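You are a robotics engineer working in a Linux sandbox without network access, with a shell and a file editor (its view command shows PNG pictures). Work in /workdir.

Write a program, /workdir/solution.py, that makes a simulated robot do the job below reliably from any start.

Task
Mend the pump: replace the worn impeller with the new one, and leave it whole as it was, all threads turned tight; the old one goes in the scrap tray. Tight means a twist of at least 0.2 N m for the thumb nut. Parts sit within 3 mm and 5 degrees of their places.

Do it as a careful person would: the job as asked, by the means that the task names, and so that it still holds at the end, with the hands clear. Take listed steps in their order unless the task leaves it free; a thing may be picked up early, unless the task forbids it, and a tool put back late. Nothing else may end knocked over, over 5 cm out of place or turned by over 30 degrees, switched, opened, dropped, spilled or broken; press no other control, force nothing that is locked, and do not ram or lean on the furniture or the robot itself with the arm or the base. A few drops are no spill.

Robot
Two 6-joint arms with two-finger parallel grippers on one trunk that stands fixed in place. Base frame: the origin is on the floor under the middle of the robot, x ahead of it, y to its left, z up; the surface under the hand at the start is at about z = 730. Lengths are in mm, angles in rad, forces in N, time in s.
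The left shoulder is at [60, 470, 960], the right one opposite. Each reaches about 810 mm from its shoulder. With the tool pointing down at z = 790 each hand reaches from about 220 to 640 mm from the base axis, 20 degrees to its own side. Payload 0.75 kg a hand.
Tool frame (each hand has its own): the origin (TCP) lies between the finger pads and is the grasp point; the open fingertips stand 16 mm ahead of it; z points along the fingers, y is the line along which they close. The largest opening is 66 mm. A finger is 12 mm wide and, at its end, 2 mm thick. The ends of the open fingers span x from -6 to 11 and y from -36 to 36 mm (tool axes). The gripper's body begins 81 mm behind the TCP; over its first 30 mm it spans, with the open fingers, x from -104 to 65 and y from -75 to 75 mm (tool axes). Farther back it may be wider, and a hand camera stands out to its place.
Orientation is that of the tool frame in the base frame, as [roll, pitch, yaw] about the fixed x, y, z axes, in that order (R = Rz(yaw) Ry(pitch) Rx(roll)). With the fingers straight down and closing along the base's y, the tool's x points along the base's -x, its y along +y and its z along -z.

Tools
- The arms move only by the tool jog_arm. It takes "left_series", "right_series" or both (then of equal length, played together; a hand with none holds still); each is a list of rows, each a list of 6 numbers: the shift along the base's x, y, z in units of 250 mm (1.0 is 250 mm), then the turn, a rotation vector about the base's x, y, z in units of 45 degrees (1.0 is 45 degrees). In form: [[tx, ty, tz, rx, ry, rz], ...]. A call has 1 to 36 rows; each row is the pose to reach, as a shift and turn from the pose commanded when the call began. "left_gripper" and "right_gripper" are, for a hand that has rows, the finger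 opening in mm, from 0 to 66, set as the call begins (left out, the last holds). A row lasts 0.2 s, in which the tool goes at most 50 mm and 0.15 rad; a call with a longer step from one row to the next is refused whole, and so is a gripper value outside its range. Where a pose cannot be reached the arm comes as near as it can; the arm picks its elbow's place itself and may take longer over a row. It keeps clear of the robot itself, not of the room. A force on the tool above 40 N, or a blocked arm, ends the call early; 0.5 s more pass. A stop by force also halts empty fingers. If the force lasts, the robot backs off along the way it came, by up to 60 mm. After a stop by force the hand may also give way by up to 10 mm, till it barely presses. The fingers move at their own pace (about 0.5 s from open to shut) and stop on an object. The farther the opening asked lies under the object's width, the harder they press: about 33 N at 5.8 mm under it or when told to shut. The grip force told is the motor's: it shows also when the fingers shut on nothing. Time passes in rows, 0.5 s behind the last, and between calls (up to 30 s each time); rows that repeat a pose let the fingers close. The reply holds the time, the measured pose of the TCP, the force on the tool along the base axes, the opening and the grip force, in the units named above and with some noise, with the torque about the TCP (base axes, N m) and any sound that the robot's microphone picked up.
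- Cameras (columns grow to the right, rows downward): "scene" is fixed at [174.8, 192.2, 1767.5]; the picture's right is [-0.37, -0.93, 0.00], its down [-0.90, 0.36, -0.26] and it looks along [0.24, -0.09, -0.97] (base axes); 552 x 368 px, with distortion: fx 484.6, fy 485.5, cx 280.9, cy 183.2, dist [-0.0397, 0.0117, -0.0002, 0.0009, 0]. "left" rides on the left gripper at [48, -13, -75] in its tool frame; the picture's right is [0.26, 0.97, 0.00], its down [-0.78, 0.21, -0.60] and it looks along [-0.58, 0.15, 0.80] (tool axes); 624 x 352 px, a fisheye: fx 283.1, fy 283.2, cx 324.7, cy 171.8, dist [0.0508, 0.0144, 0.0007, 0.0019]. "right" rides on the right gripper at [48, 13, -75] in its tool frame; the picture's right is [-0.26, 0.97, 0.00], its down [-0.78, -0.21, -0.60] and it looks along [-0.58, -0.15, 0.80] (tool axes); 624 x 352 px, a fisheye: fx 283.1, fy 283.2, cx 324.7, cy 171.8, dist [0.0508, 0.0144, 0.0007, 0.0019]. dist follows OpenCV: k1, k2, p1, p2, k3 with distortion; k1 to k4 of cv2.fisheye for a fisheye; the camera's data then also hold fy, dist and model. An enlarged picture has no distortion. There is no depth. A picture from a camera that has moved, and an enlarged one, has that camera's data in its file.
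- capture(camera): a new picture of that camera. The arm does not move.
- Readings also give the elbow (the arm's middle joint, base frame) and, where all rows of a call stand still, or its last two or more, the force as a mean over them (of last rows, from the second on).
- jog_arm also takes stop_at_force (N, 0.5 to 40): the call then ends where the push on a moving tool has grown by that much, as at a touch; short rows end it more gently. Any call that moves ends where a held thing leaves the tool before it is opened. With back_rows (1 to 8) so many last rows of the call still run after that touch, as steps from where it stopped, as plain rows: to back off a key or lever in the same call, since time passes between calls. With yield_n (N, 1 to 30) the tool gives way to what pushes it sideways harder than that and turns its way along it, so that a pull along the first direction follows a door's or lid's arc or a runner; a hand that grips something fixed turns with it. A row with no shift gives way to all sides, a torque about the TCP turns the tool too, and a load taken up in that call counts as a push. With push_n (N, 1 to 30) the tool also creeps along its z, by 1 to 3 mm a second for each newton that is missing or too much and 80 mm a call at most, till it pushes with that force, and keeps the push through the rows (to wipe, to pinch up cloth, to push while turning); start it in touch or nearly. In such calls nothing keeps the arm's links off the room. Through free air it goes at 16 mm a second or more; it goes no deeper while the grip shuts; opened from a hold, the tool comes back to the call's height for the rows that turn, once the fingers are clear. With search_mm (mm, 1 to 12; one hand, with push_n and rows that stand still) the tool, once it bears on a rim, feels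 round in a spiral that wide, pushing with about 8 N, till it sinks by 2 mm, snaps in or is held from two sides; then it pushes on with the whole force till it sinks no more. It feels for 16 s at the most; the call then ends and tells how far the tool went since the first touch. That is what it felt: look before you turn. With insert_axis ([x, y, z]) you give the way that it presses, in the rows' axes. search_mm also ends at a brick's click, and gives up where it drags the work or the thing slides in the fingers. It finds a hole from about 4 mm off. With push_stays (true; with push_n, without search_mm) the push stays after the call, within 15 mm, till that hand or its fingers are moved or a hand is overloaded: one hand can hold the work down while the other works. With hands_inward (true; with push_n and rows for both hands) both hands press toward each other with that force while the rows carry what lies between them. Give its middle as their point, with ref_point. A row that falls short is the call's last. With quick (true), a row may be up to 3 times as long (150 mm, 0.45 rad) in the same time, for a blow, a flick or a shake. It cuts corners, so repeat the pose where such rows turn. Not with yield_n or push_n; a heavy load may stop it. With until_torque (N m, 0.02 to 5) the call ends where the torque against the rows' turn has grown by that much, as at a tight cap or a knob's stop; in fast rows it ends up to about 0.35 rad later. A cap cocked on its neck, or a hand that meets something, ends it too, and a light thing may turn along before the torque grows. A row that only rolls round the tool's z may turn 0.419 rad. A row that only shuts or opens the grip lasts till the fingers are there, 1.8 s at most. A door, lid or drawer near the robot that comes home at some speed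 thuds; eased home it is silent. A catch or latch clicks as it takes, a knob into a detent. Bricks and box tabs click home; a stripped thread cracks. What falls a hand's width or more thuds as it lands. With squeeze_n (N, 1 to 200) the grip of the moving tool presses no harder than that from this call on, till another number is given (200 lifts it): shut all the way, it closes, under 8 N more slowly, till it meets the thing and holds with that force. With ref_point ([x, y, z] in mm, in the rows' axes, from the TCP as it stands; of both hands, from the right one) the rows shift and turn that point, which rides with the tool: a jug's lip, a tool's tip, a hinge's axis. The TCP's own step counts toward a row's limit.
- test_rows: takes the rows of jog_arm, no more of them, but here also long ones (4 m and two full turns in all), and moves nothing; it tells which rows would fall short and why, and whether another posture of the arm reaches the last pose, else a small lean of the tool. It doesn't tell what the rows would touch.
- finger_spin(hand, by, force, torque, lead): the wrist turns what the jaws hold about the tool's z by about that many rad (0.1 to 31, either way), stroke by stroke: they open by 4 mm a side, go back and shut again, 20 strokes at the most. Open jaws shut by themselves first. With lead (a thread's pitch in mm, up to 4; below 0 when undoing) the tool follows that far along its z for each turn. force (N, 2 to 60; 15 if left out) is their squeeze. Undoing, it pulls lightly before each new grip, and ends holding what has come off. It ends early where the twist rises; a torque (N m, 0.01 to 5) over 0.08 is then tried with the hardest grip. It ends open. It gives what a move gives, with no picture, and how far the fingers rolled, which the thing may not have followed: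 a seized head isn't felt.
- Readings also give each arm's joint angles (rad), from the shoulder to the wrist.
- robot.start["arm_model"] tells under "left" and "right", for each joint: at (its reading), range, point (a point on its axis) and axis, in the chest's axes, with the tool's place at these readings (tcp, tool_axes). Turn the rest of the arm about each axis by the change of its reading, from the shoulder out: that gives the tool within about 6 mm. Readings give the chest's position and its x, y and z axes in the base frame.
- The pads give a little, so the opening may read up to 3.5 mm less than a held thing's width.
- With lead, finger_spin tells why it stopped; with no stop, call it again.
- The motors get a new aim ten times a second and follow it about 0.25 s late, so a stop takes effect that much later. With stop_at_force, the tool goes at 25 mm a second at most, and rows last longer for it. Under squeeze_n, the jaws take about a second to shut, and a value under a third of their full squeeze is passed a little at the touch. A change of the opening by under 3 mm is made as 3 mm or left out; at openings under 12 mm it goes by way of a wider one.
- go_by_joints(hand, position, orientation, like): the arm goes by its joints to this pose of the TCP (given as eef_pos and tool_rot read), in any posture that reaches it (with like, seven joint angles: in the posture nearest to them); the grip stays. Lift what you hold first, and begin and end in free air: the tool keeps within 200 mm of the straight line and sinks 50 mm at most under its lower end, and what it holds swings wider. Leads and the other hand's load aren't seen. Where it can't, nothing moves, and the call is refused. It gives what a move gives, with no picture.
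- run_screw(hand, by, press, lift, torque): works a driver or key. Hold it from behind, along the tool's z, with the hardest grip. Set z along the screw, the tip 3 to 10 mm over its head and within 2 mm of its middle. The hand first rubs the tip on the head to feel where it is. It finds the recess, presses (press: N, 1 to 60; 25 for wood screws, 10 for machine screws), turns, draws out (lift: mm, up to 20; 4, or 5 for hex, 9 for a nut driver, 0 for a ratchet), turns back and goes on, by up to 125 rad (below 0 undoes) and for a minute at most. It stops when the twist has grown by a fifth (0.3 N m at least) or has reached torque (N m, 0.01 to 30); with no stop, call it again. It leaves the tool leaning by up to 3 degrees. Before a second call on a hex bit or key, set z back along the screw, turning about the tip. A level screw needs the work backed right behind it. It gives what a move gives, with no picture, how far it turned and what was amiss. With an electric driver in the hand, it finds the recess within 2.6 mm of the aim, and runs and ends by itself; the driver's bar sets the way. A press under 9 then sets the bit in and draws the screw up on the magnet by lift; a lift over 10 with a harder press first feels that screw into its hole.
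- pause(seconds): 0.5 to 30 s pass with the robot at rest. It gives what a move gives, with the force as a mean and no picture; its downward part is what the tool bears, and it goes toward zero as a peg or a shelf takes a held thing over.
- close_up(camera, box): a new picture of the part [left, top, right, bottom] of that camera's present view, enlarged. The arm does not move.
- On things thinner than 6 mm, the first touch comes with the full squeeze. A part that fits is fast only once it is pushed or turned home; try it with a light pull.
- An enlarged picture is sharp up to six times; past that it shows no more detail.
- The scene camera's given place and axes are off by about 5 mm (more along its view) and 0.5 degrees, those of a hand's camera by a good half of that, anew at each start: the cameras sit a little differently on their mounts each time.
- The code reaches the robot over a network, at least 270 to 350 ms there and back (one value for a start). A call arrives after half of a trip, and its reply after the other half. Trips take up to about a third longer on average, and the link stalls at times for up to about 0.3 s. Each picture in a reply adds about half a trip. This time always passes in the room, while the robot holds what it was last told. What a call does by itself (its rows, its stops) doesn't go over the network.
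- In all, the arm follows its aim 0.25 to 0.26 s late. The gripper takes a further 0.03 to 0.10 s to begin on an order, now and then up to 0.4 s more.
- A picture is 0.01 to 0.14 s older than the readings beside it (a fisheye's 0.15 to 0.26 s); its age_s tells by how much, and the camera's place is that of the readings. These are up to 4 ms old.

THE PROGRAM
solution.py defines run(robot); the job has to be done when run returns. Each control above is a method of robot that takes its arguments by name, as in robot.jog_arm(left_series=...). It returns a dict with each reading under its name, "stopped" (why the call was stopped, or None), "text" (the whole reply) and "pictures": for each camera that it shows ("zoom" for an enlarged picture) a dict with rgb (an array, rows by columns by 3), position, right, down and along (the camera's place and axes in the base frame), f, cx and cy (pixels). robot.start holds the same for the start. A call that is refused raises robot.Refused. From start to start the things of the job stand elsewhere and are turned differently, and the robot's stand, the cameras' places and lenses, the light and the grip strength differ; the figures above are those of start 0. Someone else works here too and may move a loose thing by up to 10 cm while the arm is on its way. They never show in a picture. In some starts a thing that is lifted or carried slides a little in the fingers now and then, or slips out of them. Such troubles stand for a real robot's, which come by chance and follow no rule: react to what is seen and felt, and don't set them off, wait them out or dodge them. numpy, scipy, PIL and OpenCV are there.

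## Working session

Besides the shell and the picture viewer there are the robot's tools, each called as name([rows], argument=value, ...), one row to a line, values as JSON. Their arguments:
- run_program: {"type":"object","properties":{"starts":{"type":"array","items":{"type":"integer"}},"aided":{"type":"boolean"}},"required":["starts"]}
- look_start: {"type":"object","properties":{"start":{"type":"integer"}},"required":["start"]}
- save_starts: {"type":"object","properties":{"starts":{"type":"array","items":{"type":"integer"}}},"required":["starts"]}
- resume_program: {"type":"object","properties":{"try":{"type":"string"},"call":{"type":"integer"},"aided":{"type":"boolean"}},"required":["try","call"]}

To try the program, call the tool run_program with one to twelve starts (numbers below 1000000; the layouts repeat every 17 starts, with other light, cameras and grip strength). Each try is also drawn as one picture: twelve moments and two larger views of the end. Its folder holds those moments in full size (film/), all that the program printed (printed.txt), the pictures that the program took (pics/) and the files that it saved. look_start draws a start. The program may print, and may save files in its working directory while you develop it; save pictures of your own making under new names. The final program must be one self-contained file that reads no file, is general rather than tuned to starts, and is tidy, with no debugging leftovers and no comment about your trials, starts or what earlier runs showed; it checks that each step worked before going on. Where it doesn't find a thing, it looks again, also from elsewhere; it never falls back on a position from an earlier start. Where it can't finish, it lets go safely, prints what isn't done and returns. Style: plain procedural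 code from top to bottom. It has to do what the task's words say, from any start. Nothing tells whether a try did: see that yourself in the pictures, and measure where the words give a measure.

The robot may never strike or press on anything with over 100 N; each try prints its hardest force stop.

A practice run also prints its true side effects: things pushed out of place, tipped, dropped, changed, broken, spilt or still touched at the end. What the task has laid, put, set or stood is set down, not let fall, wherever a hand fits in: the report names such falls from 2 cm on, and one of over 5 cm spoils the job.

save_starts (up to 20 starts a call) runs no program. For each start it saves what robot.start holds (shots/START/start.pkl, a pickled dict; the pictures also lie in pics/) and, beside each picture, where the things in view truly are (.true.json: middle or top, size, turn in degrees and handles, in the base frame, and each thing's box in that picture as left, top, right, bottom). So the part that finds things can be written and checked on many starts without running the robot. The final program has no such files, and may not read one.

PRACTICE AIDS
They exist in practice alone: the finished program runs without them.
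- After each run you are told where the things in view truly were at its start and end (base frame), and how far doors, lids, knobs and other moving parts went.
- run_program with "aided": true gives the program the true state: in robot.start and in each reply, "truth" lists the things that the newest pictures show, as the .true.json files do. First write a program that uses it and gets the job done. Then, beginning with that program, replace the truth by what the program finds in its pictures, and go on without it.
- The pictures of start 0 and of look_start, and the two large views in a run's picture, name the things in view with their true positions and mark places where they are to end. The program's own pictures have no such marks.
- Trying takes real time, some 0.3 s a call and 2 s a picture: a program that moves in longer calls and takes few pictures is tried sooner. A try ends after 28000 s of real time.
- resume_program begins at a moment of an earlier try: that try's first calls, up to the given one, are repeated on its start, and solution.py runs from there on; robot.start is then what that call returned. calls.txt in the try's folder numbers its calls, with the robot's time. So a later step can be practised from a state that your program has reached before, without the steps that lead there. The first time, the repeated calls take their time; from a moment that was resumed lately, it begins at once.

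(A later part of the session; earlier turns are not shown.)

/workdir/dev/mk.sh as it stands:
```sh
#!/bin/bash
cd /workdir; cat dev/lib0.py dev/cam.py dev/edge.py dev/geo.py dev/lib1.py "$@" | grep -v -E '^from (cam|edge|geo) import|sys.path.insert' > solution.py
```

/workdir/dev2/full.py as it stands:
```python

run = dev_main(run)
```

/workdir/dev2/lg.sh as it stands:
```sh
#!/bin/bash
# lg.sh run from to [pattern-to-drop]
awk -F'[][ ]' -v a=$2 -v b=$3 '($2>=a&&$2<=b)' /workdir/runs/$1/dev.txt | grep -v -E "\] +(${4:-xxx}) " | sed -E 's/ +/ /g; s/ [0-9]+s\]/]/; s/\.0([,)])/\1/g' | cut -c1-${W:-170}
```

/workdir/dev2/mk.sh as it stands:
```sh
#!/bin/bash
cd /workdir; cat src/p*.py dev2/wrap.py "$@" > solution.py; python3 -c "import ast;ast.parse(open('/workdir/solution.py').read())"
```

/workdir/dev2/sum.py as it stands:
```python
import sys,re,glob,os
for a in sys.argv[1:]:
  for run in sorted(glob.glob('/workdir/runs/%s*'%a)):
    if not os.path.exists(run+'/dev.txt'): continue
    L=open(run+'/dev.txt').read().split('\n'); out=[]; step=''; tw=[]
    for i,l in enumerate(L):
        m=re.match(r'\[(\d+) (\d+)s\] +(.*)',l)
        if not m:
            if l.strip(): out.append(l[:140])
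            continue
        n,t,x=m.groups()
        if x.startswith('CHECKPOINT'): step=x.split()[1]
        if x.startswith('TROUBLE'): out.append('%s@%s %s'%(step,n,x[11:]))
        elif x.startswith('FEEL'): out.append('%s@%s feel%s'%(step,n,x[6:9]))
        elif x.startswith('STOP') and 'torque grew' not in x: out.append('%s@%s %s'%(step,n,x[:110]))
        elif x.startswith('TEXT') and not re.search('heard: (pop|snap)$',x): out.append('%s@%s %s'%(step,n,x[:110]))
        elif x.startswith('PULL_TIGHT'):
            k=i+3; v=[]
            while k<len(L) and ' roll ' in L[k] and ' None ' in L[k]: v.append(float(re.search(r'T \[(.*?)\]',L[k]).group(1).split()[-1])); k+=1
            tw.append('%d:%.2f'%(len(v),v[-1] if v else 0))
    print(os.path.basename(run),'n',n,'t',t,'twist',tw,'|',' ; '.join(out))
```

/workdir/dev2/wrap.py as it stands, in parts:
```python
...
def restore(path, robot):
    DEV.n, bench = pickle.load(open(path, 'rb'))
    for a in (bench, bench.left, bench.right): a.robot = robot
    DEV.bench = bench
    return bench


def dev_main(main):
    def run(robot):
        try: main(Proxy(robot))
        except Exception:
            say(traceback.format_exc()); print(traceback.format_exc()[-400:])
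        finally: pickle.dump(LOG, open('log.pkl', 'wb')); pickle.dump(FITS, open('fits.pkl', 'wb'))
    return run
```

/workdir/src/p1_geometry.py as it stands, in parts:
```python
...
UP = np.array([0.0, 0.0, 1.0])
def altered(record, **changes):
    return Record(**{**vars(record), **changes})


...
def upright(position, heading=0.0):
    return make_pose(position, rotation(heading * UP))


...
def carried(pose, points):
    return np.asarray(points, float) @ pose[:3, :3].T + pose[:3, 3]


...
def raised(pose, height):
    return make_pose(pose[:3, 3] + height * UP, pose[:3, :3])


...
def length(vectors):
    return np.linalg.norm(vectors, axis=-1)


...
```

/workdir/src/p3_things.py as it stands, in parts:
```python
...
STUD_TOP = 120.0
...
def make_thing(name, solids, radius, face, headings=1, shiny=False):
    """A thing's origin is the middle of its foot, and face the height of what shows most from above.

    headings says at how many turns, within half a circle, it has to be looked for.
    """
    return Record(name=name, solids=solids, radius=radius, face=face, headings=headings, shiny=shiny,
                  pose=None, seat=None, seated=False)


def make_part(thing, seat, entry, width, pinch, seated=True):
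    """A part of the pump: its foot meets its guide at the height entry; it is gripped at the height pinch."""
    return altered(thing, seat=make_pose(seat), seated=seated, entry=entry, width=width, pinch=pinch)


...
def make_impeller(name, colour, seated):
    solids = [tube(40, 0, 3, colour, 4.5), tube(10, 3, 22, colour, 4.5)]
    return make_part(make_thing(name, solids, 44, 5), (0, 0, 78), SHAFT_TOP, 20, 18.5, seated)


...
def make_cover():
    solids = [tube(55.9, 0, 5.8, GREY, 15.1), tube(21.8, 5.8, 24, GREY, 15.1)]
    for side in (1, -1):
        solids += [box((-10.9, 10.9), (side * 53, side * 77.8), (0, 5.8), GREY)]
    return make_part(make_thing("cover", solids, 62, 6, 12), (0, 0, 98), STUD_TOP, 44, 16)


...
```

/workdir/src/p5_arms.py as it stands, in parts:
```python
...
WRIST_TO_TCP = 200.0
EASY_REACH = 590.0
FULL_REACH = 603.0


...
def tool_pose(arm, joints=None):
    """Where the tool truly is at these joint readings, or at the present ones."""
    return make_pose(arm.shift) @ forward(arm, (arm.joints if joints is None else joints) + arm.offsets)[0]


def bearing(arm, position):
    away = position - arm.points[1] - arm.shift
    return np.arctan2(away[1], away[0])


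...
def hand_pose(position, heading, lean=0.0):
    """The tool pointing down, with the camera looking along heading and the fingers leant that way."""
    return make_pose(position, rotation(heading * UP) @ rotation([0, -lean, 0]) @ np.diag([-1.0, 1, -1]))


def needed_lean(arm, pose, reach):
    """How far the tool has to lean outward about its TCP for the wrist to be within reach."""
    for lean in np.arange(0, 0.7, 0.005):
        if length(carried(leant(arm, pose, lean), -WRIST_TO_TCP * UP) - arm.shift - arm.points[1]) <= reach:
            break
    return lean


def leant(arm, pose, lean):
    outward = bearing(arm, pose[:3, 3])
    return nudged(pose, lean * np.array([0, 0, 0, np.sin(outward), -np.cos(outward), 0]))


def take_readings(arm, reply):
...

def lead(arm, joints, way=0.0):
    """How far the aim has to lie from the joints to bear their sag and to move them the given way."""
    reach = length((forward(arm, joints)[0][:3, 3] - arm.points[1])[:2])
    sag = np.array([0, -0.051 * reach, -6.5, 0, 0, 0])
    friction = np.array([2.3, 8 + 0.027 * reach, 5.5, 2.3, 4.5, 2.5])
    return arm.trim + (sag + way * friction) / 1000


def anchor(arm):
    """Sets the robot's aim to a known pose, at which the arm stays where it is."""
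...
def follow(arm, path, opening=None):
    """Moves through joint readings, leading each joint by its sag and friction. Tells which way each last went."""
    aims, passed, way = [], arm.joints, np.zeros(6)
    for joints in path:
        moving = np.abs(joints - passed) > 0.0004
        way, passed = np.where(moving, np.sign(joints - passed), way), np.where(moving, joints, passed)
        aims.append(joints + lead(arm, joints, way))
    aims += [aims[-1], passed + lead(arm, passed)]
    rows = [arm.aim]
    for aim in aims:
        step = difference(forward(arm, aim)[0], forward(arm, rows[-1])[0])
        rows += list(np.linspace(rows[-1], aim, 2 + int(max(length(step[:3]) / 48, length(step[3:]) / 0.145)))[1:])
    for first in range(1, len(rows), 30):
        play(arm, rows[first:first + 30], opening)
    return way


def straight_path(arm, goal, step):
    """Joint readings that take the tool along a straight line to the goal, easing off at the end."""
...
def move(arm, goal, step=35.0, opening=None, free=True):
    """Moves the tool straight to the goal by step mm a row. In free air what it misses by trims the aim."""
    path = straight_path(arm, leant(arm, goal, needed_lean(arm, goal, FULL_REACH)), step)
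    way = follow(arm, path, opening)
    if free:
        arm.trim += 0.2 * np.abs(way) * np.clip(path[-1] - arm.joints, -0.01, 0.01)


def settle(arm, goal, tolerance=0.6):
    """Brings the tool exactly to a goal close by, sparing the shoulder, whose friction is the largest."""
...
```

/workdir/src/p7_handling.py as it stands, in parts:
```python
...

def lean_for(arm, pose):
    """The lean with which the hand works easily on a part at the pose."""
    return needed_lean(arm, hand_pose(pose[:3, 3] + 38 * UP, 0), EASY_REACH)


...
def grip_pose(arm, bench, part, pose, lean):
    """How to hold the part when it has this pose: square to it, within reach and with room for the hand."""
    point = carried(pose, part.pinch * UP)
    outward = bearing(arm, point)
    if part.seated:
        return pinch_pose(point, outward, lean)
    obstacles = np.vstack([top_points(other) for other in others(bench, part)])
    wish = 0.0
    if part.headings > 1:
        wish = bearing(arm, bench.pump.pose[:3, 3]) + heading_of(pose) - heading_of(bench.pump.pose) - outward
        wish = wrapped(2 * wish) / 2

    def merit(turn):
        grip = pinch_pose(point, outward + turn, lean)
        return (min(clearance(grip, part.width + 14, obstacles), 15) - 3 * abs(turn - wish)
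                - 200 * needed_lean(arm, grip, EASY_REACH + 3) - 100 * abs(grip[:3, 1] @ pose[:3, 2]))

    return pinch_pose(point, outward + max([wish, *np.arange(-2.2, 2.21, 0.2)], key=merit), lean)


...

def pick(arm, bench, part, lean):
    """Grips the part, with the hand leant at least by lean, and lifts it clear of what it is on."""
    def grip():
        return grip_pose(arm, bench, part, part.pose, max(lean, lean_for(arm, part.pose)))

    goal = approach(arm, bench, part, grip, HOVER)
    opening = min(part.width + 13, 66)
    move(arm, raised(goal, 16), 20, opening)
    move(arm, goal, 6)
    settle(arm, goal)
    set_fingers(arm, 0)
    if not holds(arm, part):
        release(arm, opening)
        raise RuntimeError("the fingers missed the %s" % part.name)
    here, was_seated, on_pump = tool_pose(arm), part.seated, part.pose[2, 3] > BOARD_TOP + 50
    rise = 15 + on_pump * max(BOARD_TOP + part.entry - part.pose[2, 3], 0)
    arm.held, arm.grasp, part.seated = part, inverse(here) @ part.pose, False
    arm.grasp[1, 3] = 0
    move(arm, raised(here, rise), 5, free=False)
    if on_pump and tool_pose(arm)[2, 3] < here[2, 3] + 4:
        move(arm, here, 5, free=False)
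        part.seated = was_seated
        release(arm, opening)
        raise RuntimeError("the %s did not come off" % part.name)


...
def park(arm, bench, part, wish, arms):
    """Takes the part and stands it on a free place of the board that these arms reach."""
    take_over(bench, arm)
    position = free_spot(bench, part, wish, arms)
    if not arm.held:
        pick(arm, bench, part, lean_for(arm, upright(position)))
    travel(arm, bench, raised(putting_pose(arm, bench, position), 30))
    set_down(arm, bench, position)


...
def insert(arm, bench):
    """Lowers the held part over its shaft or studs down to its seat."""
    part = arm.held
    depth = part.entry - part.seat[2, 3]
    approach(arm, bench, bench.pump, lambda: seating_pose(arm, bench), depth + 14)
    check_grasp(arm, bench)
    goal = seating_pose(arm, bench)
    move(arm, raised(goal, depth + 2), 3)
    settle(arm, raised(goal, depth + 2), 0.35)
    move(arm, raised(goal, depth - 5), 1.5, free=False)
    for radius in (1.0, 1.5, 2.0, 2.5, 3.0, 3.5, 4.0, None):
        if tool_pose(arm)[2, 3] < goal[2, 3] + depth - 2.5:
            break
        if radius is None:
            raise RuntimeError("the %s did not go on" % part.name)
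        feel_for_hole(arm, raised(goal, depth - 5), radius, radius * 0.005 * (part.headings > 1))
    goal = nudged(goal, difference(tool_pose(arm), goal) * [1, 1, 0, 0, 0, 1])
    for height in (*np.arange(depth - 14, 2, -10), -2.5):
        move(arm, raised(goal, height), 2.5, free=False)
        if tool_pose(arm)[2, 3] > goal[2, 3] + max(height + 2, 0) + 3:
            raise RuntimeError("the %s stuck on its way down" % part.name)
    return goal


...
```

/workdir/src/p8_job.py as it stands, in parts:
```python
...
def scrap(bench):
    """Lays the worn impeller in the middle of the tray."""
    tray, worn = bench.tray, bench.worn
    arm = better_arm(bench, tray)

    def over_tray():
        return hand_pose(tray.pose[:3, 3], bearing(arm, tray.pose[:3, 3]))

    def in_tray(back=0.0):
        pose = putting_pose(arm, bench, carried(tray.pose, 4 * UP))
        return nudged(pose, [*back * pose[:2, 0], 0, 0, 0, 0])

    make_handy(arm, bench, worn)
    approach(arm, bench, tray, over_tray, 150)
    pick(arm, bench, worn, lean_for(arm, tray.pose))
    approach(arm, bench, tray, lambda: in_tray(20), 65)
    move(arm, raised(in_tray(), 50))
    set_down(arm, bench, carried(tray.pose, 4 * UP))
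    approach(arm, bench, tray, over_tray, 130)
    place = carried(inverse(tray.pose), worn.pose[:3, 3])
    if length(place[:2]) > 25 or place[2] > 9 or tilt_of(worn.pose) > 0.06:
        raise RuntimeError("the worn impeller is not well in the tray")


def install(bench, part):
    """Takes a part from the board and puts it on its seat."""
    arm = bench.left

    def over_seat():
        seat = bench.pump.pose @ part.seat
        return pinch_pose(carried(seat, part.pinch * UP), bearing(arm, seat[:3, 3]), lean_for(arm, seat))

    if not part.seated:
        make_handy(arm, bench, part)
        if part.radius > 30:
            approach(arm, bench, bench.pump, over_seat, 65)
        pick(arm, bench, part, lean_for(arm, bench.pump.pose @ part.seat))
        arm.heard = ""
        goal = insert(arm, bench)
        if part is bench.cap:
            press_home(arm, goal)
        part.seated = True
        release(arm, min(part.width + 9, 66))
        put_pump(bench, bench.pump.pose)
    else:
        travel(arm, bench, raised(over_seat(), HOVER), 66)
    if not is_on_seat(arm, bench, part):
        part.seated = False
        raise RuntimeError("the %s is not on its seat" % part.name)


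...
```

```bash
cd /workdir && cp -r src src_old3 && grep -n "lean_for\|EASY_REACH\|FULL_REACH" src/*.py && python3 - <<'E'
import re
def sub(f,a,b,n=1):
    s=open(f).read(); assert s.count(a)>=1,(f,a); 
    if n==1: assert s.count(a)==1,(f,a,s.count(a))
    open(f,'w').write(s.replace(a,b))
f='src/p3_things.py'
sub(f,'''                  pose=None, seat=None, seated=False)''','''                  pose=None, seat=None, seated=False, heavy=False)''')
sub(f,'''def make_part(thing, seat, entry, width, pinch, seated=True):''','''def make_part(thing, seat, entry, width, pinch, seated=True, heavy=False):''')
sub(f,'''entry=entry, width=width, pinch=pinch)''','''entry=entry, width=width, pinch=pinch, heavy=heavy)''')
sub(f,'''SHAFT_TOP, 20, 18.5, seated)''','''SHAFT_TOP, 20, 18.5, seated, heavy=True)''')
sub(f,'''(0, 0, 98), STUD_TOP, 44, 16)''','''(0, 0, 98), STUD_TOP, 44, 16, heavy=True)''')
f='src/p5_arms.py'
sub(f,'''EASY_REACH = 590.0
FULL_REACH = 603.0
''','''EASY_REACH, EASY_LADEN_REACH = 590.0, 566.0
FULL_REACH, FULL_LADEN_REACH = 598.0, 580.0
''')
sub(f,'''def lead(arm, joints, way=0.0):''','''def is_laden(arm):
    return arm.held is not None and arm.held.heavy


def lead(arm, joints, way=0.0):''')
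sub(f,'''    sag = np.array([0, -0.051 * reach, -6.5, 0, 0, 0])
''','''    sag = np.array([0, -0.051 * reach, -6.5, 0, 0, 0]) + is_laden(arm) * np.array([0, -0.009 * reach, -2, 0, 0, 0])
''')
sub(f,'''    """Moves through joint readings, leading each joint by its sag and friction. Tells which way each last went."""
''','''    """Moves through joint readings, leading each joint by its sag and friction. Tells which way each last went.

    The shoulder of an outstretched arm has little strength to spare, so it is raised only slowly.
    """
''')
sub(f,'''        rows += list(np.linspace(rows[-1], aim, 2 + int(max(length(step[:3]) / 48, length(step[3:]) / 0.145)))[1:])
''','''        strain = (rows[-1][1] - aim[1]) / 0.02 if aim[2] < 1.0 else 0
        count = int(max(length(step[:3]) / 48, length(step[3:]) / 0.145, strain))
        rows += list(np.linspace(rows[-1], aim, count + 2)[1:])
''')
sub(f,'''    path = straight_path(arm, leant(arm, goal, needed_lean(arm, goal, FULL_REACH)), step)
''','''    lean = needed_lean(arm, goal, FULL_LADEN_REACH if is_laden(arm) else FULL_REACH)
    path = straight_path(arm, leant(arm, goal, lean), step)
''')
f='src/p7_handling.py'
sub(f,'''def lean_for(arm, pose):
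    """The lean with which the hand works easily on a part at the pose."""
    return needed_lean(arm, hand_pose(pose[:3, 3] + 38 * UP, 0), EASY_REACH)
''','''def lean_for(arm, pose, heavy=False):
    """The lean with which the hand works easily on a part at the pose."""
    hand = hand_pose(pose[:3, 3] + 38 * UP, 0)
    return max(needed_lean(arm, hand, EASY_REACH), heavy * min(needed_lean(arm, hand, EASY_LADEN_REACH), 0.45))
''')
sub(f,'''    point = carried(pose, part.pinch * UP)
    outward = bearing(arm, point)
''','''    point = carried(pose, (part.pinch + 6 * abs(lean)) * UP)
    outward = bearing(arm, point)
''')
sub(f,'''- 200 * needed_lean(arm, grip, EASY_REACH + 3) - 100 * abs(grip[:3, 1] @ pose[:3, 2]))''','''- 200 * needed_lean(arm, grip, reach + 3) - 100 * abs(grip[:3, 1] @ pose[:3, 2]))''')
sub(f,'''    wish = 0.0
    if part.headings > 1:''','''    reach, wish = EASY_LADEN_REACH if part.heavy else EASY_REACH, 0.0
    if part.headings > 1:''')
sub(f,'''def pick(arm, bench, part, lean):
    """Grips the part, with the hand leant at least by lean, and lifts it clear of what it is on."""
    def grip():
        return grip_pose(arm, bench, part, part.pose, max(lean, lean_for(arm, part.pose)))
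''','''def pick(arm, bench, part, destination):
    """Grips the part in a way that suits its destination too, and lifts it clear of what it is on."""
    def grip():
        lean = max(lean_for(arm, pose, part.heavy) for pose in (part.pose, destination))
        return grip_pose(arm, bench, part, part.pose, lean)
''')
sub(f,'''pick(arm, bench, part, lean_for(arm, upright(position)))''','''pick(arm, bench, part, upright(position))''')
sub(f,'''    move(arm, raised(goal, depth + 2), 3)
    settle(arm, raised(goal, depth + 2), 0.35)
''','''    move(arm, raised(goal, depth + 3), 3)
    settle(arm, raised(goal, depth + 3), 0.35)
''')
f='src/p8_job.py'
sub(f,'''pick(arm, bench, worn, lean_for(arm, tray.pose))''','''pick(arm, bench, worn, tray.pose)''')
sub(f,'''pick(arm, bench, part, lean_for(arm, bench.pump.pose @ part.seat))''','''pick(arm, bench, part, bench.pump.pose @ part.seat)''')
sub(f,'''bearing(arm, seat[:3, 3]), lean_for(arm, seat))''','''bearing(arm, seat[:3, 3]), lean_for(arm, seat, part.heavy))''')
E
cat > dev2/x12.py <<'E'

def experiment(robot):
    np.set_printoptions(precision=3)
    bench = restore('/workdir/runs/024_start3/state_07.pkl', robot)
    arm=bench.right
    arm.held=altered(bench.new,heavy=True); arm.grasp=np.eye(4)
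    take_readings(arm, robot.start); anchor(arm)
    rng=np.random.default_rng(0)
    out=[]
    for k in range(10):
        x=618+rng.uniform(-10,50)
        try:
            lean=lean_for(arm,upright([x,-135,742]),True)
            move(arm,hand_pose([x,-135,800],0.4,lean),25)
            move(arm,hand_pose([x,-135,924],0.4,lean),25)
            z=tool_pose(arm)[2,3]-924
            move(arm,hand_pose([450,-60,924],0.7,lean))
            out.append('%.0f:%.2f:%.0f'%(x,lean,z))
        except RuntimeError as e:
            out.append('%.0f:%s'%(x,str(e)[:70]))
            if 'slipped' in str(e): break
    print(out)
run = dev_main(experiment)
E
dev2/mk.sh dev2/x12.py
```

```text
src/p5_arms.py:6:EASY_REACH = 590.0
src/p5_arms.py:7:FULL_REACH = 603.0
src/p5_arms.py:192:    path = straight_path(arm, leant(arm, goal, needed_lean(arm, goal, FULL_REACH)), step)
src/p7_handling.py:14:def lean_for(arm, pose):
src/p7_handling.py:16:    return needed_lean(arm, hand_pose(pose[:3, 3] + 38 * UP, 0), EASY_REACH)
src/p7_handling.py:20:    return min((bench.left, bench.right), key=lambda arm: lean_for(arm, thing.pose))
src/p7_handling.py:45:                - 200 * needed_lean(arm, grip, EASY_REACH + 3) - 100 * abs(grip[:3, 1] @ pose[:3, 2]))
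src/p7_handling.py:108:        return grip_pose(arm, bench, part, part.pose, max(lean, lean_for(arm, part.pose)))
src/p7_handling.py:179:        cost += 10 * np.clip(length((spots - arm.points[1] - arm.shift)[:, :2]) - EASY_REACH + 15, 0, None)
src/p7_handling.py:188:        pick(arm, bench, part, lean_for(arm, upright(position)))
src/p7_handling.py:196:    if holder or lean_for(arm, part.pose) > 0.05 or tilt_of(part.pose) > 0.06:
src/p7_handling.py:272:        return pinch_pose(point, bearing(arm, point), lean_for(arm, make_pose(point - 16 * UP)))
src/p8_job.py:41:    pick(arm, bench, worn, lean_for(arm, tray.pose))
src/p8_job.py:57:        return pinch_pose(carried(seat, part.pinch * UP), bearing(arm, seat[:3, 3]), lean_for(arm, seat))
src/p8_job.py:63:        pick(arm, bench, part, lean_for(arm, bench.pump.pose @ part.seat))
```

resume_program(try="024_start3", call=253)

```text
start 3: the program ran to its end; ended at 690 s after 31 calls; force stops 0; side effects: impeller is still touched; picture: runs/031_start3/film.png
truly, at the start (base frame, mm): new impeller middle [624.0, -146.0, 752.0], turned -8.0 degrees; pump cover middle [479.0, 130.0, 852.0], turned -90.0 degrees; inlet strainer middle [479.0, 130.0, 863.0], turned -90.0 degrees; thumb nut middle [479.0, 196.0, 858.0], turned -90.0 degrees; thumb nut middle [479.0, 64.0, 858.0], turned -90.0 degrees; scrap tray top [480.0, -37.0, 746.0], turned 93.0 degrees; coolant pump middle [486.0, 130.0, 802.0], turned -90.0 degrees; scrap tray middle [480.0, -37.0, 754.0], turned 93.0 degrees; pump board middle [459.0, 130.0, 742.0], turned -90.0 degrees
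truly, at the end (base frame, mm): new impeller middle [462.0, -65.0, 900.0], turned 18.0 degrees; pump cover middle [531.0, 435.0, 754.0], turned -90.0 degrees; inlet strainer middle [396.0, 435.0, 759.0], turned -90.0 degrees; hub cap middle [551.0, 310.0, 749.0], turned -57.0 degrees; thumb nut middle [478.0, 310.0, 750.0], turned 4.0 degrees; thumb nut middle [411.0, 309.0, 750.0], turned 48.0 degrees; worn impeller middle [482.0, -37.0, 757.0], turned -137.0 degrees; scrap tray top [480.0, -37.0, 746.0], turned 93.0 degrees; scrap tray middle [480.0, -37.0, 754.0], turned 93.0 degrees; coolant pump middle [486.0, 130.0, 802.0], turned -90.0 degrees; pump board middle [459.0, 130.0, 742.0], turned -90.0 degrees; leaflet middle [741.0, 136.0, 863.0], turned -88.0 degrees
['646:0.45:1', '624:0.45:-2', '610:0.39:0', '609:0.39:-1', '657:0.48:-1', '663:0.51:-1', '644:0.45:-3', '652:0.46:-1', '641:0.45:-1', '664:0.52:1']
```

```bash
cd /workdir && dev2/mk.sh dev2/full.py
```

```text
(no output)
```

run_program(starts=[13,14,15,33,19,24,27,37], aided=true)

```text
start 13: the program ran to its end; ended at 1330 s after 606 calls; force stops 0; side effects: none; picture: runs/032_start13/film.png
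truly, at the start (base frame, mm): new impeller middle [485.0, -155.0, 753.0], turned -34.0 degrees; pump cover middle [429.0, 130.0, 852.0], turned -90.0 degrees; inlet strainer middle [429.0, 130.0, 863.0], turned -90.0 degrees; thumb nut middle [429.0, 196.0, 858.0], turned -90.0 degrees; thumb nut middle [429.0, 64.0, 858.0], turned -90.0 degrees; scrap tray top [339.0, -140.0, 746.0], turned -90.0 degrees; coolant pump middle [436.0, 130.0, 802.0], turned -90.0 degrees; scrap tray middle [339.0, -140.0, 754.0], turned -90.0 degrees; pump board middle [409.0, 130.0, 742.0], turned -90.0 degrees; leaflet middle [721.0, 159.0, 863.0], turned -90.0 degrees
truly, at the end (base frame, mm): pump cover middle [431.0, 130.0, 852.0], turned -90.0 degrees; inlet strainer middle [431.0, 130.0, 863.0], turned -90.0 degrees; thumb nut middle [430.0, 196.0, 858.0], turned -22.0 degrees; thumb nut middle [430.0, 64.0, 858.0], turned -82.0 degrees; worn impeller middle [340.0, -140.0, 757.0], turned -105.0 degrees; scrap tray top [339.0, -140.0, 746.0], turned -90.0 degrees
Trouble: the new impeller is not on its seat.
Trouble: the new impeller is not on its seat.
Trouble: the new impeller is not where it was.
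The pump is mended.

start 14: the program ran to its end; ended at 1326 s after 575 calls; force stops 0; side effects: none; picture: runs/032_start14/film.png
truly, at the start (base frame, mm): new impeller middle [371.0, -63.0, 753.0], turned -10.0 degrees; pump cover middle [379.0, 80.0, 852.0], turned -90.0 degrees; inlet strainer middle [379.0, 80.0, 863.0], turned -90.0 degrees; thumb nut middle [379.0, 146.0, 858.0], turned -90.0 degrees; thumb nut middle [379.0, 14.0, 858.0], turned -90.0 degrees; scrap tray top [384.0, -207.0, 746.0], turned -71.0 degrees; coolant pump middle [386.0, 80.0, 802.0], turned -90.0 degrees; pump board middle [359.0, 80.0, 742.0], turned -90.0 degrees; scrap tray middle [384.0, -207.0, 754.0], turned -71.0 degrees; leaflet middle [682.0, 72.0, 863.0], turned -96.0 degrees
truly, at the end (base frame, mm): pump cover middle [380.0, 78.0, 852.0], turned -90.0 degrees; inlet strainer middle [380.0, 78.0, 863.0], turned -90.0 degrees; thumb nut middle [379.0, 145.0, 858.0], turned -88.0 degrees; thumb nut middle [380.0, 13.0, 858.0], turned -95.0 degrees; worn impeller middle [384.0, -207.0, 757.0], turned -101.0 degrees; scrap tray top [384.0, -207.0, 746.0], turned -71.0 degrees
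Trouble: the strainer stuck on its way down.
The pump is mended.

start 15: the program ran to its end; ended at 1181 s after 518 calls; force stops 0; side effects: none; picture: runs/032_start15/film.png
truly, at the start (base frame, mm): new impeller middle [477.0, -29.0, 753.0], turned -11.0 degrees; pump cover middle [429.0, 130.0, 852.0], turned -90.0 degrees; inlet strainer middle [429.0, 130.0, 863.0], turned -90.0 degrees; thumb nut middle [429.0, 196.0, 858.0], turned -90.0 degrees; thumb nut middle [429.0, 64.0, 858.0], turned -90.0 degrees; scrap tray top [339.0, -140.0, 746.0], turned -90.0 degrees; scrap tray middle [339.0, -140.0, 754.0], turned -90.0 degrees; coolant pump middle [436.0, 130.0, 802.0], turned -90.0 degrees; pump board middle [409.0, 130.0, 742.0], turned -90.0 degrees
truly, at the end (base frame, mm): pump cover middle [429.0, 130.0, 852.0], turned -89.0 degrees; inlet strainer middle [429.0, 130.0, 863.0], turned -89.0 degrees; thumb nut middle [428.0, 197.0, 858.0], turned -86.0 degrees; thumb nut middle [429.0, 65.0, 858.0], turned -44.0 degrees; worn impeller middle [339.0, -140.0, 757.0], turned -101.0 degrees; scrap tray top [339.0, -140.0, 746.0], turned -90.0 degrees
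The pump is mended.

start 33: the program ran to its end; ended at 1128 s after 498 calls; force stops 0; side effects: none; picture: runs/032_start33/film.png
truly, at the start (base frame, mm): new impeller middle [523.0, -236.0, 753.0], turned 24.0 degrees; pump cover middle [429.0, 80.0, 852.0], turned -90.0 degrees; inlet strainer middle [429.0, 80.0, 863.0], turned -90.0 degrees; thumb nut middle [429.0, 146.0, 858.0], turned -90.0 degrees; thumb nut middle [429.0, 14.0, 858.0], turned -90.0 degrees; scrap tray top [339.0, -190.0, 746.0], turned -90.0 degrees; coolant pump middle [436.0, 80.0, 802.0], turned -90.0 degrees; scrap tray middle [339.0, -190.0, 754.0], turned -90.0 degrees; pump board middle [409.0, 80.0, 742.0], turned -90.0 degrees
truly, at the end (base frame, mm): pump cover middle [430.0, 79.0, 852.0], turned -90.0 degrees; inlet strainer middle [429.0, 79.0, 863.0], turned -90.0 degrees; thumb nut middle [429.0, 146.0, 858.0], turned -78.0 degrees; thumb nut middle [429.0, 14.0, 858.0], turned -122.0 degrees; worn impeller middle [340.0, -190.0, 757.0], turned -102.0 degrees; scrap tray top [339.0, -190.0, 746.0], turned -90.0 degrees
The pump is mended.

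start 19: the program ran to its end; ended at 1285 s after 531 calls; force stops 0; side effects: none; picture: runs/032_start19/film.png
truly, at the start (base frame, mm): new impeller middle [617.0, -195.0, 753.0], turned 136.0 degrees; pump cover middle [529.0, 130.0, 852.0], turned -90.0 degrees; inlet strainer middle [529.0, 130.0, 863.0], turned -90.0 degrees; thumb nut middle [529.0, 196.0, 858.0], turned -90.0 degrees; thumb nut middle [529.0, 64.0, 858.0], turned -90.0 degrees; scrap tray top [439.0, -140.0, 746.0], turned -90.0 degrees; scrap tray middle [439.0, -140.0, 754.0], turned -90.0 degrees
truly, at the end (base frame, mm): pump cover middle [530.0, 130.0, 852.0], turned -90.0 degrees; inlet strainer middle [530.0, 130.0, 863.0], turned -90.0 degrees; thumb nut middle [530.0, 196.0, 858.0], turned -26.0 degrees; thumb nut middle [530.0, 64.0, 858.0], turned 33.0 degrees; worn impeller middle [440.0, -136.0, 757.0], turned -128.0 degrees; scrap tray top [439.0, -140.0, 746.0], turned -90.0 degrees
Trouble: the strainer is not where it was.
The pump is mended.

start 24: the program ran to its end; ended at 1238 s after 533 calls; force stops 0; side effects: none; picture: runs/032_start24/film.png
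truly, at the start (base frame, mm): new impeller middle [442.0, -59.0, 753.0], turned -92.0 degrees; pump cover middle [479.0, 80.0, 852.0], turned -90.0 degrees; inlet strainer middle [479.0, 80.0, 863.0], turned -90.0 degrees; thumb nut middle [479.0, 146.0, 858.0], turned -90.0 degrees; thumb nut middle [479.0, 14.0, 858.0], turned -90.0 degrees; scrap tray top [389.0, -190.0, 746.0], turned -90.0 degrees; scrap tray middle [389.0, -190.0, 754.0], turned -90.0 degrees; coolant pump middle [486.0, 80.0, 802.0], turned -90.0 degrees; pump board middle [459.0, 80.0, 742.0], turned -90.0 degrees
truly, at the end (base frame, mm): pump cover middle [479.0, 82.0, 852.0], turned -90.0 degrees; inlet strainer middle [478.0, 82.0, 863.0], turned -90.0 degrees; thumb nut middle [479.0, 147.0, 858.0], turned -84.0 degrees; thumb nut middle [479.0, 15.0, 858.0], turned 8.0 degrees; worn impeller middle [390.0, -189.0, 757.0], turned -120.0 degrees; scrap tray top [389.0, -190.0, 746.0], turned -90.0 degrees
The pump is mended.

start 27: the program ran to its end; ended at 1294 s after 548 calls; force stops 0; side effects: none; picture: runs/032_start27/film.png
truly, at the start (base frame, mm): new impeller middle [553.0, -243.0, 753.0], turned 10.0 degrees; pump cover middle [479.0, 80.0, 852.0], turned -90.0 degrees; inlet strainer middle [479.0, 80.0, 863.0], turned -90.0 degrees; thumb nut middle [479.0, 146.0, 858.0], turned -90.0 degrees; thumb nut middle [479.0, 14.0, 858.0], turned -90.0 degrees; scrap tray top [389.0, -190.0, 746.0], turned -90.0 degrees; scrap tray middle [389.0, -190.0, 754.0], turned -90.0 degrees; coolant pump middle [486.0, 80.0, 802.0], turned -90.0 degrees; pump board middle [459.0, 80.0, 742.0], turned -90.0 degrees
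truly, at the end (base frame, mm): pump cover middle [480.0, 79.0, 852.0], turned -90.0 degrees; inlet strainer middle [480.0, 79.0, 863.0], turned -90.0 degrees; thumb nut middle [479.0, 146.0, 858.0], turned -89.0 degrees; thumb nut middle [480.0, 14.0, 858.0], turned 47.0 degrees; worn impeller middle [391.0, -189.0, 757.0], turned 134.0 degrees; scrap tray top [389.0, -190.0, 746.0], turned -90.0 degrees
Trouble: the worn impeller is not where it was.
The pump is mended.

start 37: the program ran to its end; ended at 1203 s after 518 calls; force stops 0; side effects: none; picture: runs/032_start37/film.png
truly, at the start (base frame, mm): new impeller middle [624.0, -146.0, 752.0], turned -8.0 degrees; pump cover middle [479.0, 130.0, 852.0], turned -90.0 degrees; inlet strainer middle [479.0, 130.0, 863.0], turned -90.0 degrees; thumb nut middle [479.0, 196.0, 858.0], turned -90.0 degrees; thumb nut middle [479.0, 64.0, 858.0], turned -90.0 degrees; scrap tray top [480.0, -37.0, 746.0], turned 93.0 degrees; scrap tray middle [480.0, -37.0, 754.0], turned 93.0 degrees; coolant pump middle [486.0, 130.0, 802.0], turned -90.0 degrees; pump board middle [459.0, 130.0, 742.0], turned -90.0 degrees
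truly, at the end (base frame, mm): pump cover middle [480.0, 129.0, 852.0], turned -90.0 degrees; inlet strainer middle [480.0, 129.0, 863.0], turned -90.0 degrees; thumb nut middle [480.0, 196.0, 858.0], turned -23.0 degrees; thumb nut middle [480.0, 64.0, 858.0], turned -37.0 degrees; worn impeller middle [481.0, -37.0, 757.0], turned -145.0 degrees; scrap tray top [480.0, -37.0, 746.0], turned 93.0 degrees
The pump is mended.
```

```bash
cd /workdir; python3 dev2/sum.py 032; python3 dev2/ins.py 032 | tail -30
```

```text
032_start13 n 606 t 1329 twist ['7:0.35', '11:0.38'] | 07@293 feel1.0 ; 07@301 install the new impeller is not on its seat ; 07@330 install the new impeller is not on its seat ; 07@337 pick the new impeller is not where it was ; 10@451 feel1.0 ; 12@552 feel1.0 ; 12@553 feel1.5
032_start14 n 575 t 1326 twist ['10:0.39', '3:0.34'] | 10@389 feel1.0 ; 10@390 feel1.5 ; 10@391 insert the strainer stuck on its way down ; 11@457 feel1.0 ; 12@527 feel1.0 ; 12@528 feel1.5 ; 12@529 feel2.0 ; 12@530 feel2.5
032_start15 n 518 t 1180 twist ['13:0.35', '10:0.33'] | 07@288 feel1.0 ; 08@313 feel1.0
032_start19 n 531 t 1285 twist ['11:0.38', '12:0.36'] | 10@350 pick the strainer is not where it was ; 10@376 feel1.0 ; 10@377 feel1.5 ; 11@403 feel1.0
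032_start24 n 533 t 1238 twist ['8:0.30', '11:0.35'] | 08@323 feel1.0
032_start27 n 548 t 1294 twist ['12:0.32', '11:0.35'] | 06@211 pick the worn impeller is not where it was ; 10@393 feel1.0 ; 10@394 feel1.5 ; 11@419 feel1.0 ; 11@420 feel1.5 ; 11@421 feel2.0
032_start33 n 498 t 1128 twist ['9:0.40', '8:0.39'] | 11@382 feel1.0 ; 12@450 feel1.0
032_start37 n 518 t 1203 twist ['12:0.36', '12:0.38'] | 07@276 feel1.0 ; 11@392 feel1.0
032_start27    left thumb nut  feel 0  fwd/left [-0.1  0.2] dh -0.1 dz 0.3 grasp fix [-0.5  0.1] 0.7 first off [-0.5  0. ] 
032_start33    left thumb nut  feel 1  fwd/left [0.3 0.4] dh 0.1 dz 0.6 grasp fix [-0.1  0.3] 0.4 first off [0.7 0.4] 
032_start37    left thumb nut  feel 0  fwd/left [1.3 0.2] dh 0.1 dz 1.1 grasp fix [-0.2  0.3] 0.7 first off [ 1.2 -0.2] 
032_start13    new impeller    feel 1  fwd/left [ 0.3 -0. ] dh -0.2 dz 0.3 grasp fix [-0.   0.2] 0.3 first off [0.1 0.1] 
032_start13    new impeller    feel 0  fwd/left [ 0.2 -0.1] dh -0.2 dz 0.3 grasp fix [-0.6  0. ] 0.1 first off [ 0.4 -0.5] 
032_start13    new impeller    feel 0  fwd/left [1.6 0.1] dh -0.2 dz -0.6 grasp fix [-0.1  0.3] 1.2 first off [1.  0.5] 
032_start14    new impeller    feel 0  fwd/left [0.4 0.3] dh 0.1 dz -0.3 grasp fix [0.  0.1] -1.1 first off [0.3 0.2] 
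032_start15    new impeller    feel 1  fwd/left [0.7 0.1] dh 0.1 dz -0.8 grasp fix [ 0.6 -0.3] -0.8 first off [ 0.7 -0.1] 
032_start19    new impeller    feel 0  fwd/left [1.3 0.4] dh -0.1 dz -0.7 grasp fix [0.7 0.3] -0.2 first off [0.8 0.3] 
032_start24    new impeller    feel 0  fwd/left [-0.1 -0.1] dh 0.2 dz -0.4 grasp fix [2.4 0.1] 0.0 first off [0.3 0.1] 
032_start27    new impeller    feel 0  fwd/left [ 0.  -0.2] dh 0.2 dz 0.1 grasp fix [ 0.5 -0. ] -1.1 first off [-0.2 -0.1] 
032_start33    new impeller    feel 0  fwd/left [ 0.5 -0. ] dh 0.1 dz -0.3 grasp fix [2.4 0.1] -0.8 first off [0.1 0.1] 
032_start37    new impeller    feel 1  fwd/left [0.6 0.3] dh 0.1 dz -0.3 grasp fix [0.3 0.4] -0.9 first off [0.1 0.3] 
032_start13    right thumb nut feel 0  fwd/left [-1.3 -0.6] dh 0.0 dz 1.0 grasp fix [-0.4  0.2] -0.1 first off [-1.3 -0.6] 
032_start14    right thumb nut feel 1  fwd/left [-1.3  0.2] dh 0.3 dz -0.1 grasp fix [0.  0.3] 0.4 first off [1.9 0.2] 
032_start15    right thumb nut feel 0  fwd/left [-1.2  0.1] dh -0.2 dz 0.4 grasp fix [-0.4 -0. ] -0.4 first off [-1.   0.1] 
032_start19    right thumb nut feel 1  fwd/left [-1.3 -0.5] dh -0.2 dz 0.4 grasp fix [-0.2  0. ] -0.7 first off [ 0.8 -0.3] 
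032_start24    right thumb nut feel 0  fwd/left [ 0.3 -1. ] dh -0.0 dz 1.4 grasp fix [-0.1 -0.2] -0.5 first off [ 0.  -1.1] 
032_start27    right thumb nut feel 3  fwd/left [-0.4 -0. ] dh 0.1 dz -0.3 grasp fix [-0.2 -0. ] 0.8 first off [1.6 0.6] 
032_start33    right thumb nut feel 1  fwd/left [-0.3  0.3] dh 0.2 dz 0.7 grasp fix [-0.4  0.2] 0.4 first off [-0.2  0.1] 
032_start37    right thumb nut feel 1  fwd/left [-0.9  0.1] dh 0.1 dz -0.0 grasp fix [-0.6  0.3] 0.2 first off [-0.2  0. ] 
032_start13    strainer        feel 1  fwd/left [ 0.4 -0. ] dh -0.1 dz 0.8 grasp fix [-0.1 -0.1] 0.3 first off [ 0.6 -0.7] 
032_start14    strainer        feel 2  fwd/left [ 0.3 -0.1] dh 0.8 dz 4.7 grasp fix [-0.3  0.1] 0.2 first off [0.3 0.5] TROUBLE
032_start14    strainer        feel 0  fwd/left [-0.7 -0.1] dh 0.6 dz 0.9 grasp fix [-0.3  0.2] 0.2 first off [-0.9 -0.2] 
032_start15    strainer        feel 0  fwd/left [0.3 0.1] dh -0.2 dz 0.6 grasp fix [ 0.2 -0.4] 0.3 first off [-0.5 -0.1] 
032_start19    strainer        feel 2  fwd/left [ 0.2 -1. ] dh -0.3 dz 0.6 grasp fix [ 0.9 -0.1] -0.4 first off [1.4 0.4] 
032_start24    strainer        feel 0  fwd/left [-0.7 -0.8] dh -0.2 dz 0.7 grasp fix [-0.3 -0. ] -1.6 first off [-0.6 -0.8] 
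032_start27    strainer        feel 2  fwd/left [ 0.3 -0.1] dh -0.2 dz 0.9 grasp fix [ 0.2 -0.3] 0.3 first off [1.4 0.7] 
032_start33    strainer        feel 0  fwd/left [-0.7  0.1] dh -0.0 dz 1.1 grasp fix [0.1 0.2] 0.4 first off [-0.7 -0. ] 
032_start37    strainer        feel 0  fwd/left [0.1 0.5] dh 0.0 dz 0.6 grasp fix [-0.7  0.1] 0.3 first off [-0.1  0.6] 
```

```bash
cd /workdir && W=200 dev2/lg.sh 032_start13 284 345 "xx" | grep -v "move\|settle" | cut -c1-190; W=200 dev2/lg.sh 032_start13 293 300 fit
```

```text
[286] CHECK_GRASP left
[293] FEEL (1, 0) off [ 0.18 0.21 -1.39 0.25 0.07 -0.07] F [-0.8 1.1 -2.6] T [0.02 0.04 0. ] w 19.5 33
[297] fingers 29 F [-2.1 2.5 -0.6] T [ 0.05 0.13 -0.01] w 29.5 0
[299] IS_ON_SEAT left new impeller
[301] TROUBLE in install the new impeller is not on its seat
[301] RECOVER
[302] fingers 66.0 F [ 1.3 -1.7 -0.5] T [-0.1 -0.02 0.02] w 66.0 0
[304] INSTALL new impeller
[306] PICK left new impeller
[314] fingers 0 F [-1.7 -0.2 0.3] T [0.05 0.16 0.02] w 19.4 32
[315] INSERT left
[317] CHECK_GRASP left
[326] fingers 29 F [-3.3 3.3 -0.3] T [-0.01 -0.03 0.02] w 29.4 0
[328] IS_ON_SEAT left new impeller
[330] TROUBLE in install the new impeller is not on its seat
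[330] RECOVER
[331] fingers 66.0 F [ 0.6 -0.4 -1. ] T [-0.04 -0.01 -0.05] w 66.0 0
[333] INSTALL new impeller
[335] PICK left new impeller
[337] TROUBLE in pick the new impeller is not where it was
[337] RECOVER
[338] fingers 66.0 F [ 1.3 -0.1 0.1] T [-0.04 -0.01 -0.01] w 66.0 0
[340] SEARCH new impeller
[340] SPOT_FROM_HAND left new impeller
[344] INSTALL new impeller
[293] FEEL (1, 0) off [ 0.18 0.21 -1.39 0.25 0.07 -0.07] F [-0.8 1.1 -2.6] T [0.02 0.04 0. ] w 19.5 33
[294] move left (429.4 126.5 866.0 | h -43.8 tilt -0.2 0.3) off [ 0.19 -0.23 2.06 -0.08 -0.01 -0.01] F [-3.4 3.5 -3.5] T [-0.05 -0.05 0. ] w 19.5 34
[295] move left (429.4 126.5 856.0 | h -43.8 tilt -0.2 0.3) off [ 0.12 0.25 -0.23 0.03 0.04 -0.07] F [-1.8 1.7 -3.9] T [-0.09 -0.06 0.01] w 19.5 33
[296] move left (429.4 126.5 847.5 | h -43.8 tilt -0.2 0.3) off [ 0.03 -0.46 2.81 -0.19 -0.22 -0.07] F [-1.1 0.7 0.6] T [0.05 0.13 0.03] w 19.5 33
[297] fingers 29 F [-2.1 2.5 -0.6] T [ 0.05 0.13 -0.01] w 29.5 0
[298] move left (429.9 126.1 862.5 | h -43.9 tilt 0.1 0.2) off [ 0.08 -0.08 -2.2 0. -0. 0. ] F [-1.1 1.3 -1.6] T [-0.01 0. -0.04] w 29.5 0
[299] move left (429.9 126.1 892.5 | h -43.9 tilt 0.1 0.2) off [ 0.93 -0.63 -3.37 0.08 0.08 0.01] F [ 3.3 -2.9 -0.5] T [0.01 0.05 0.03] w 66.0 0
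[299] IS_ON_SEAT left new impeller
```

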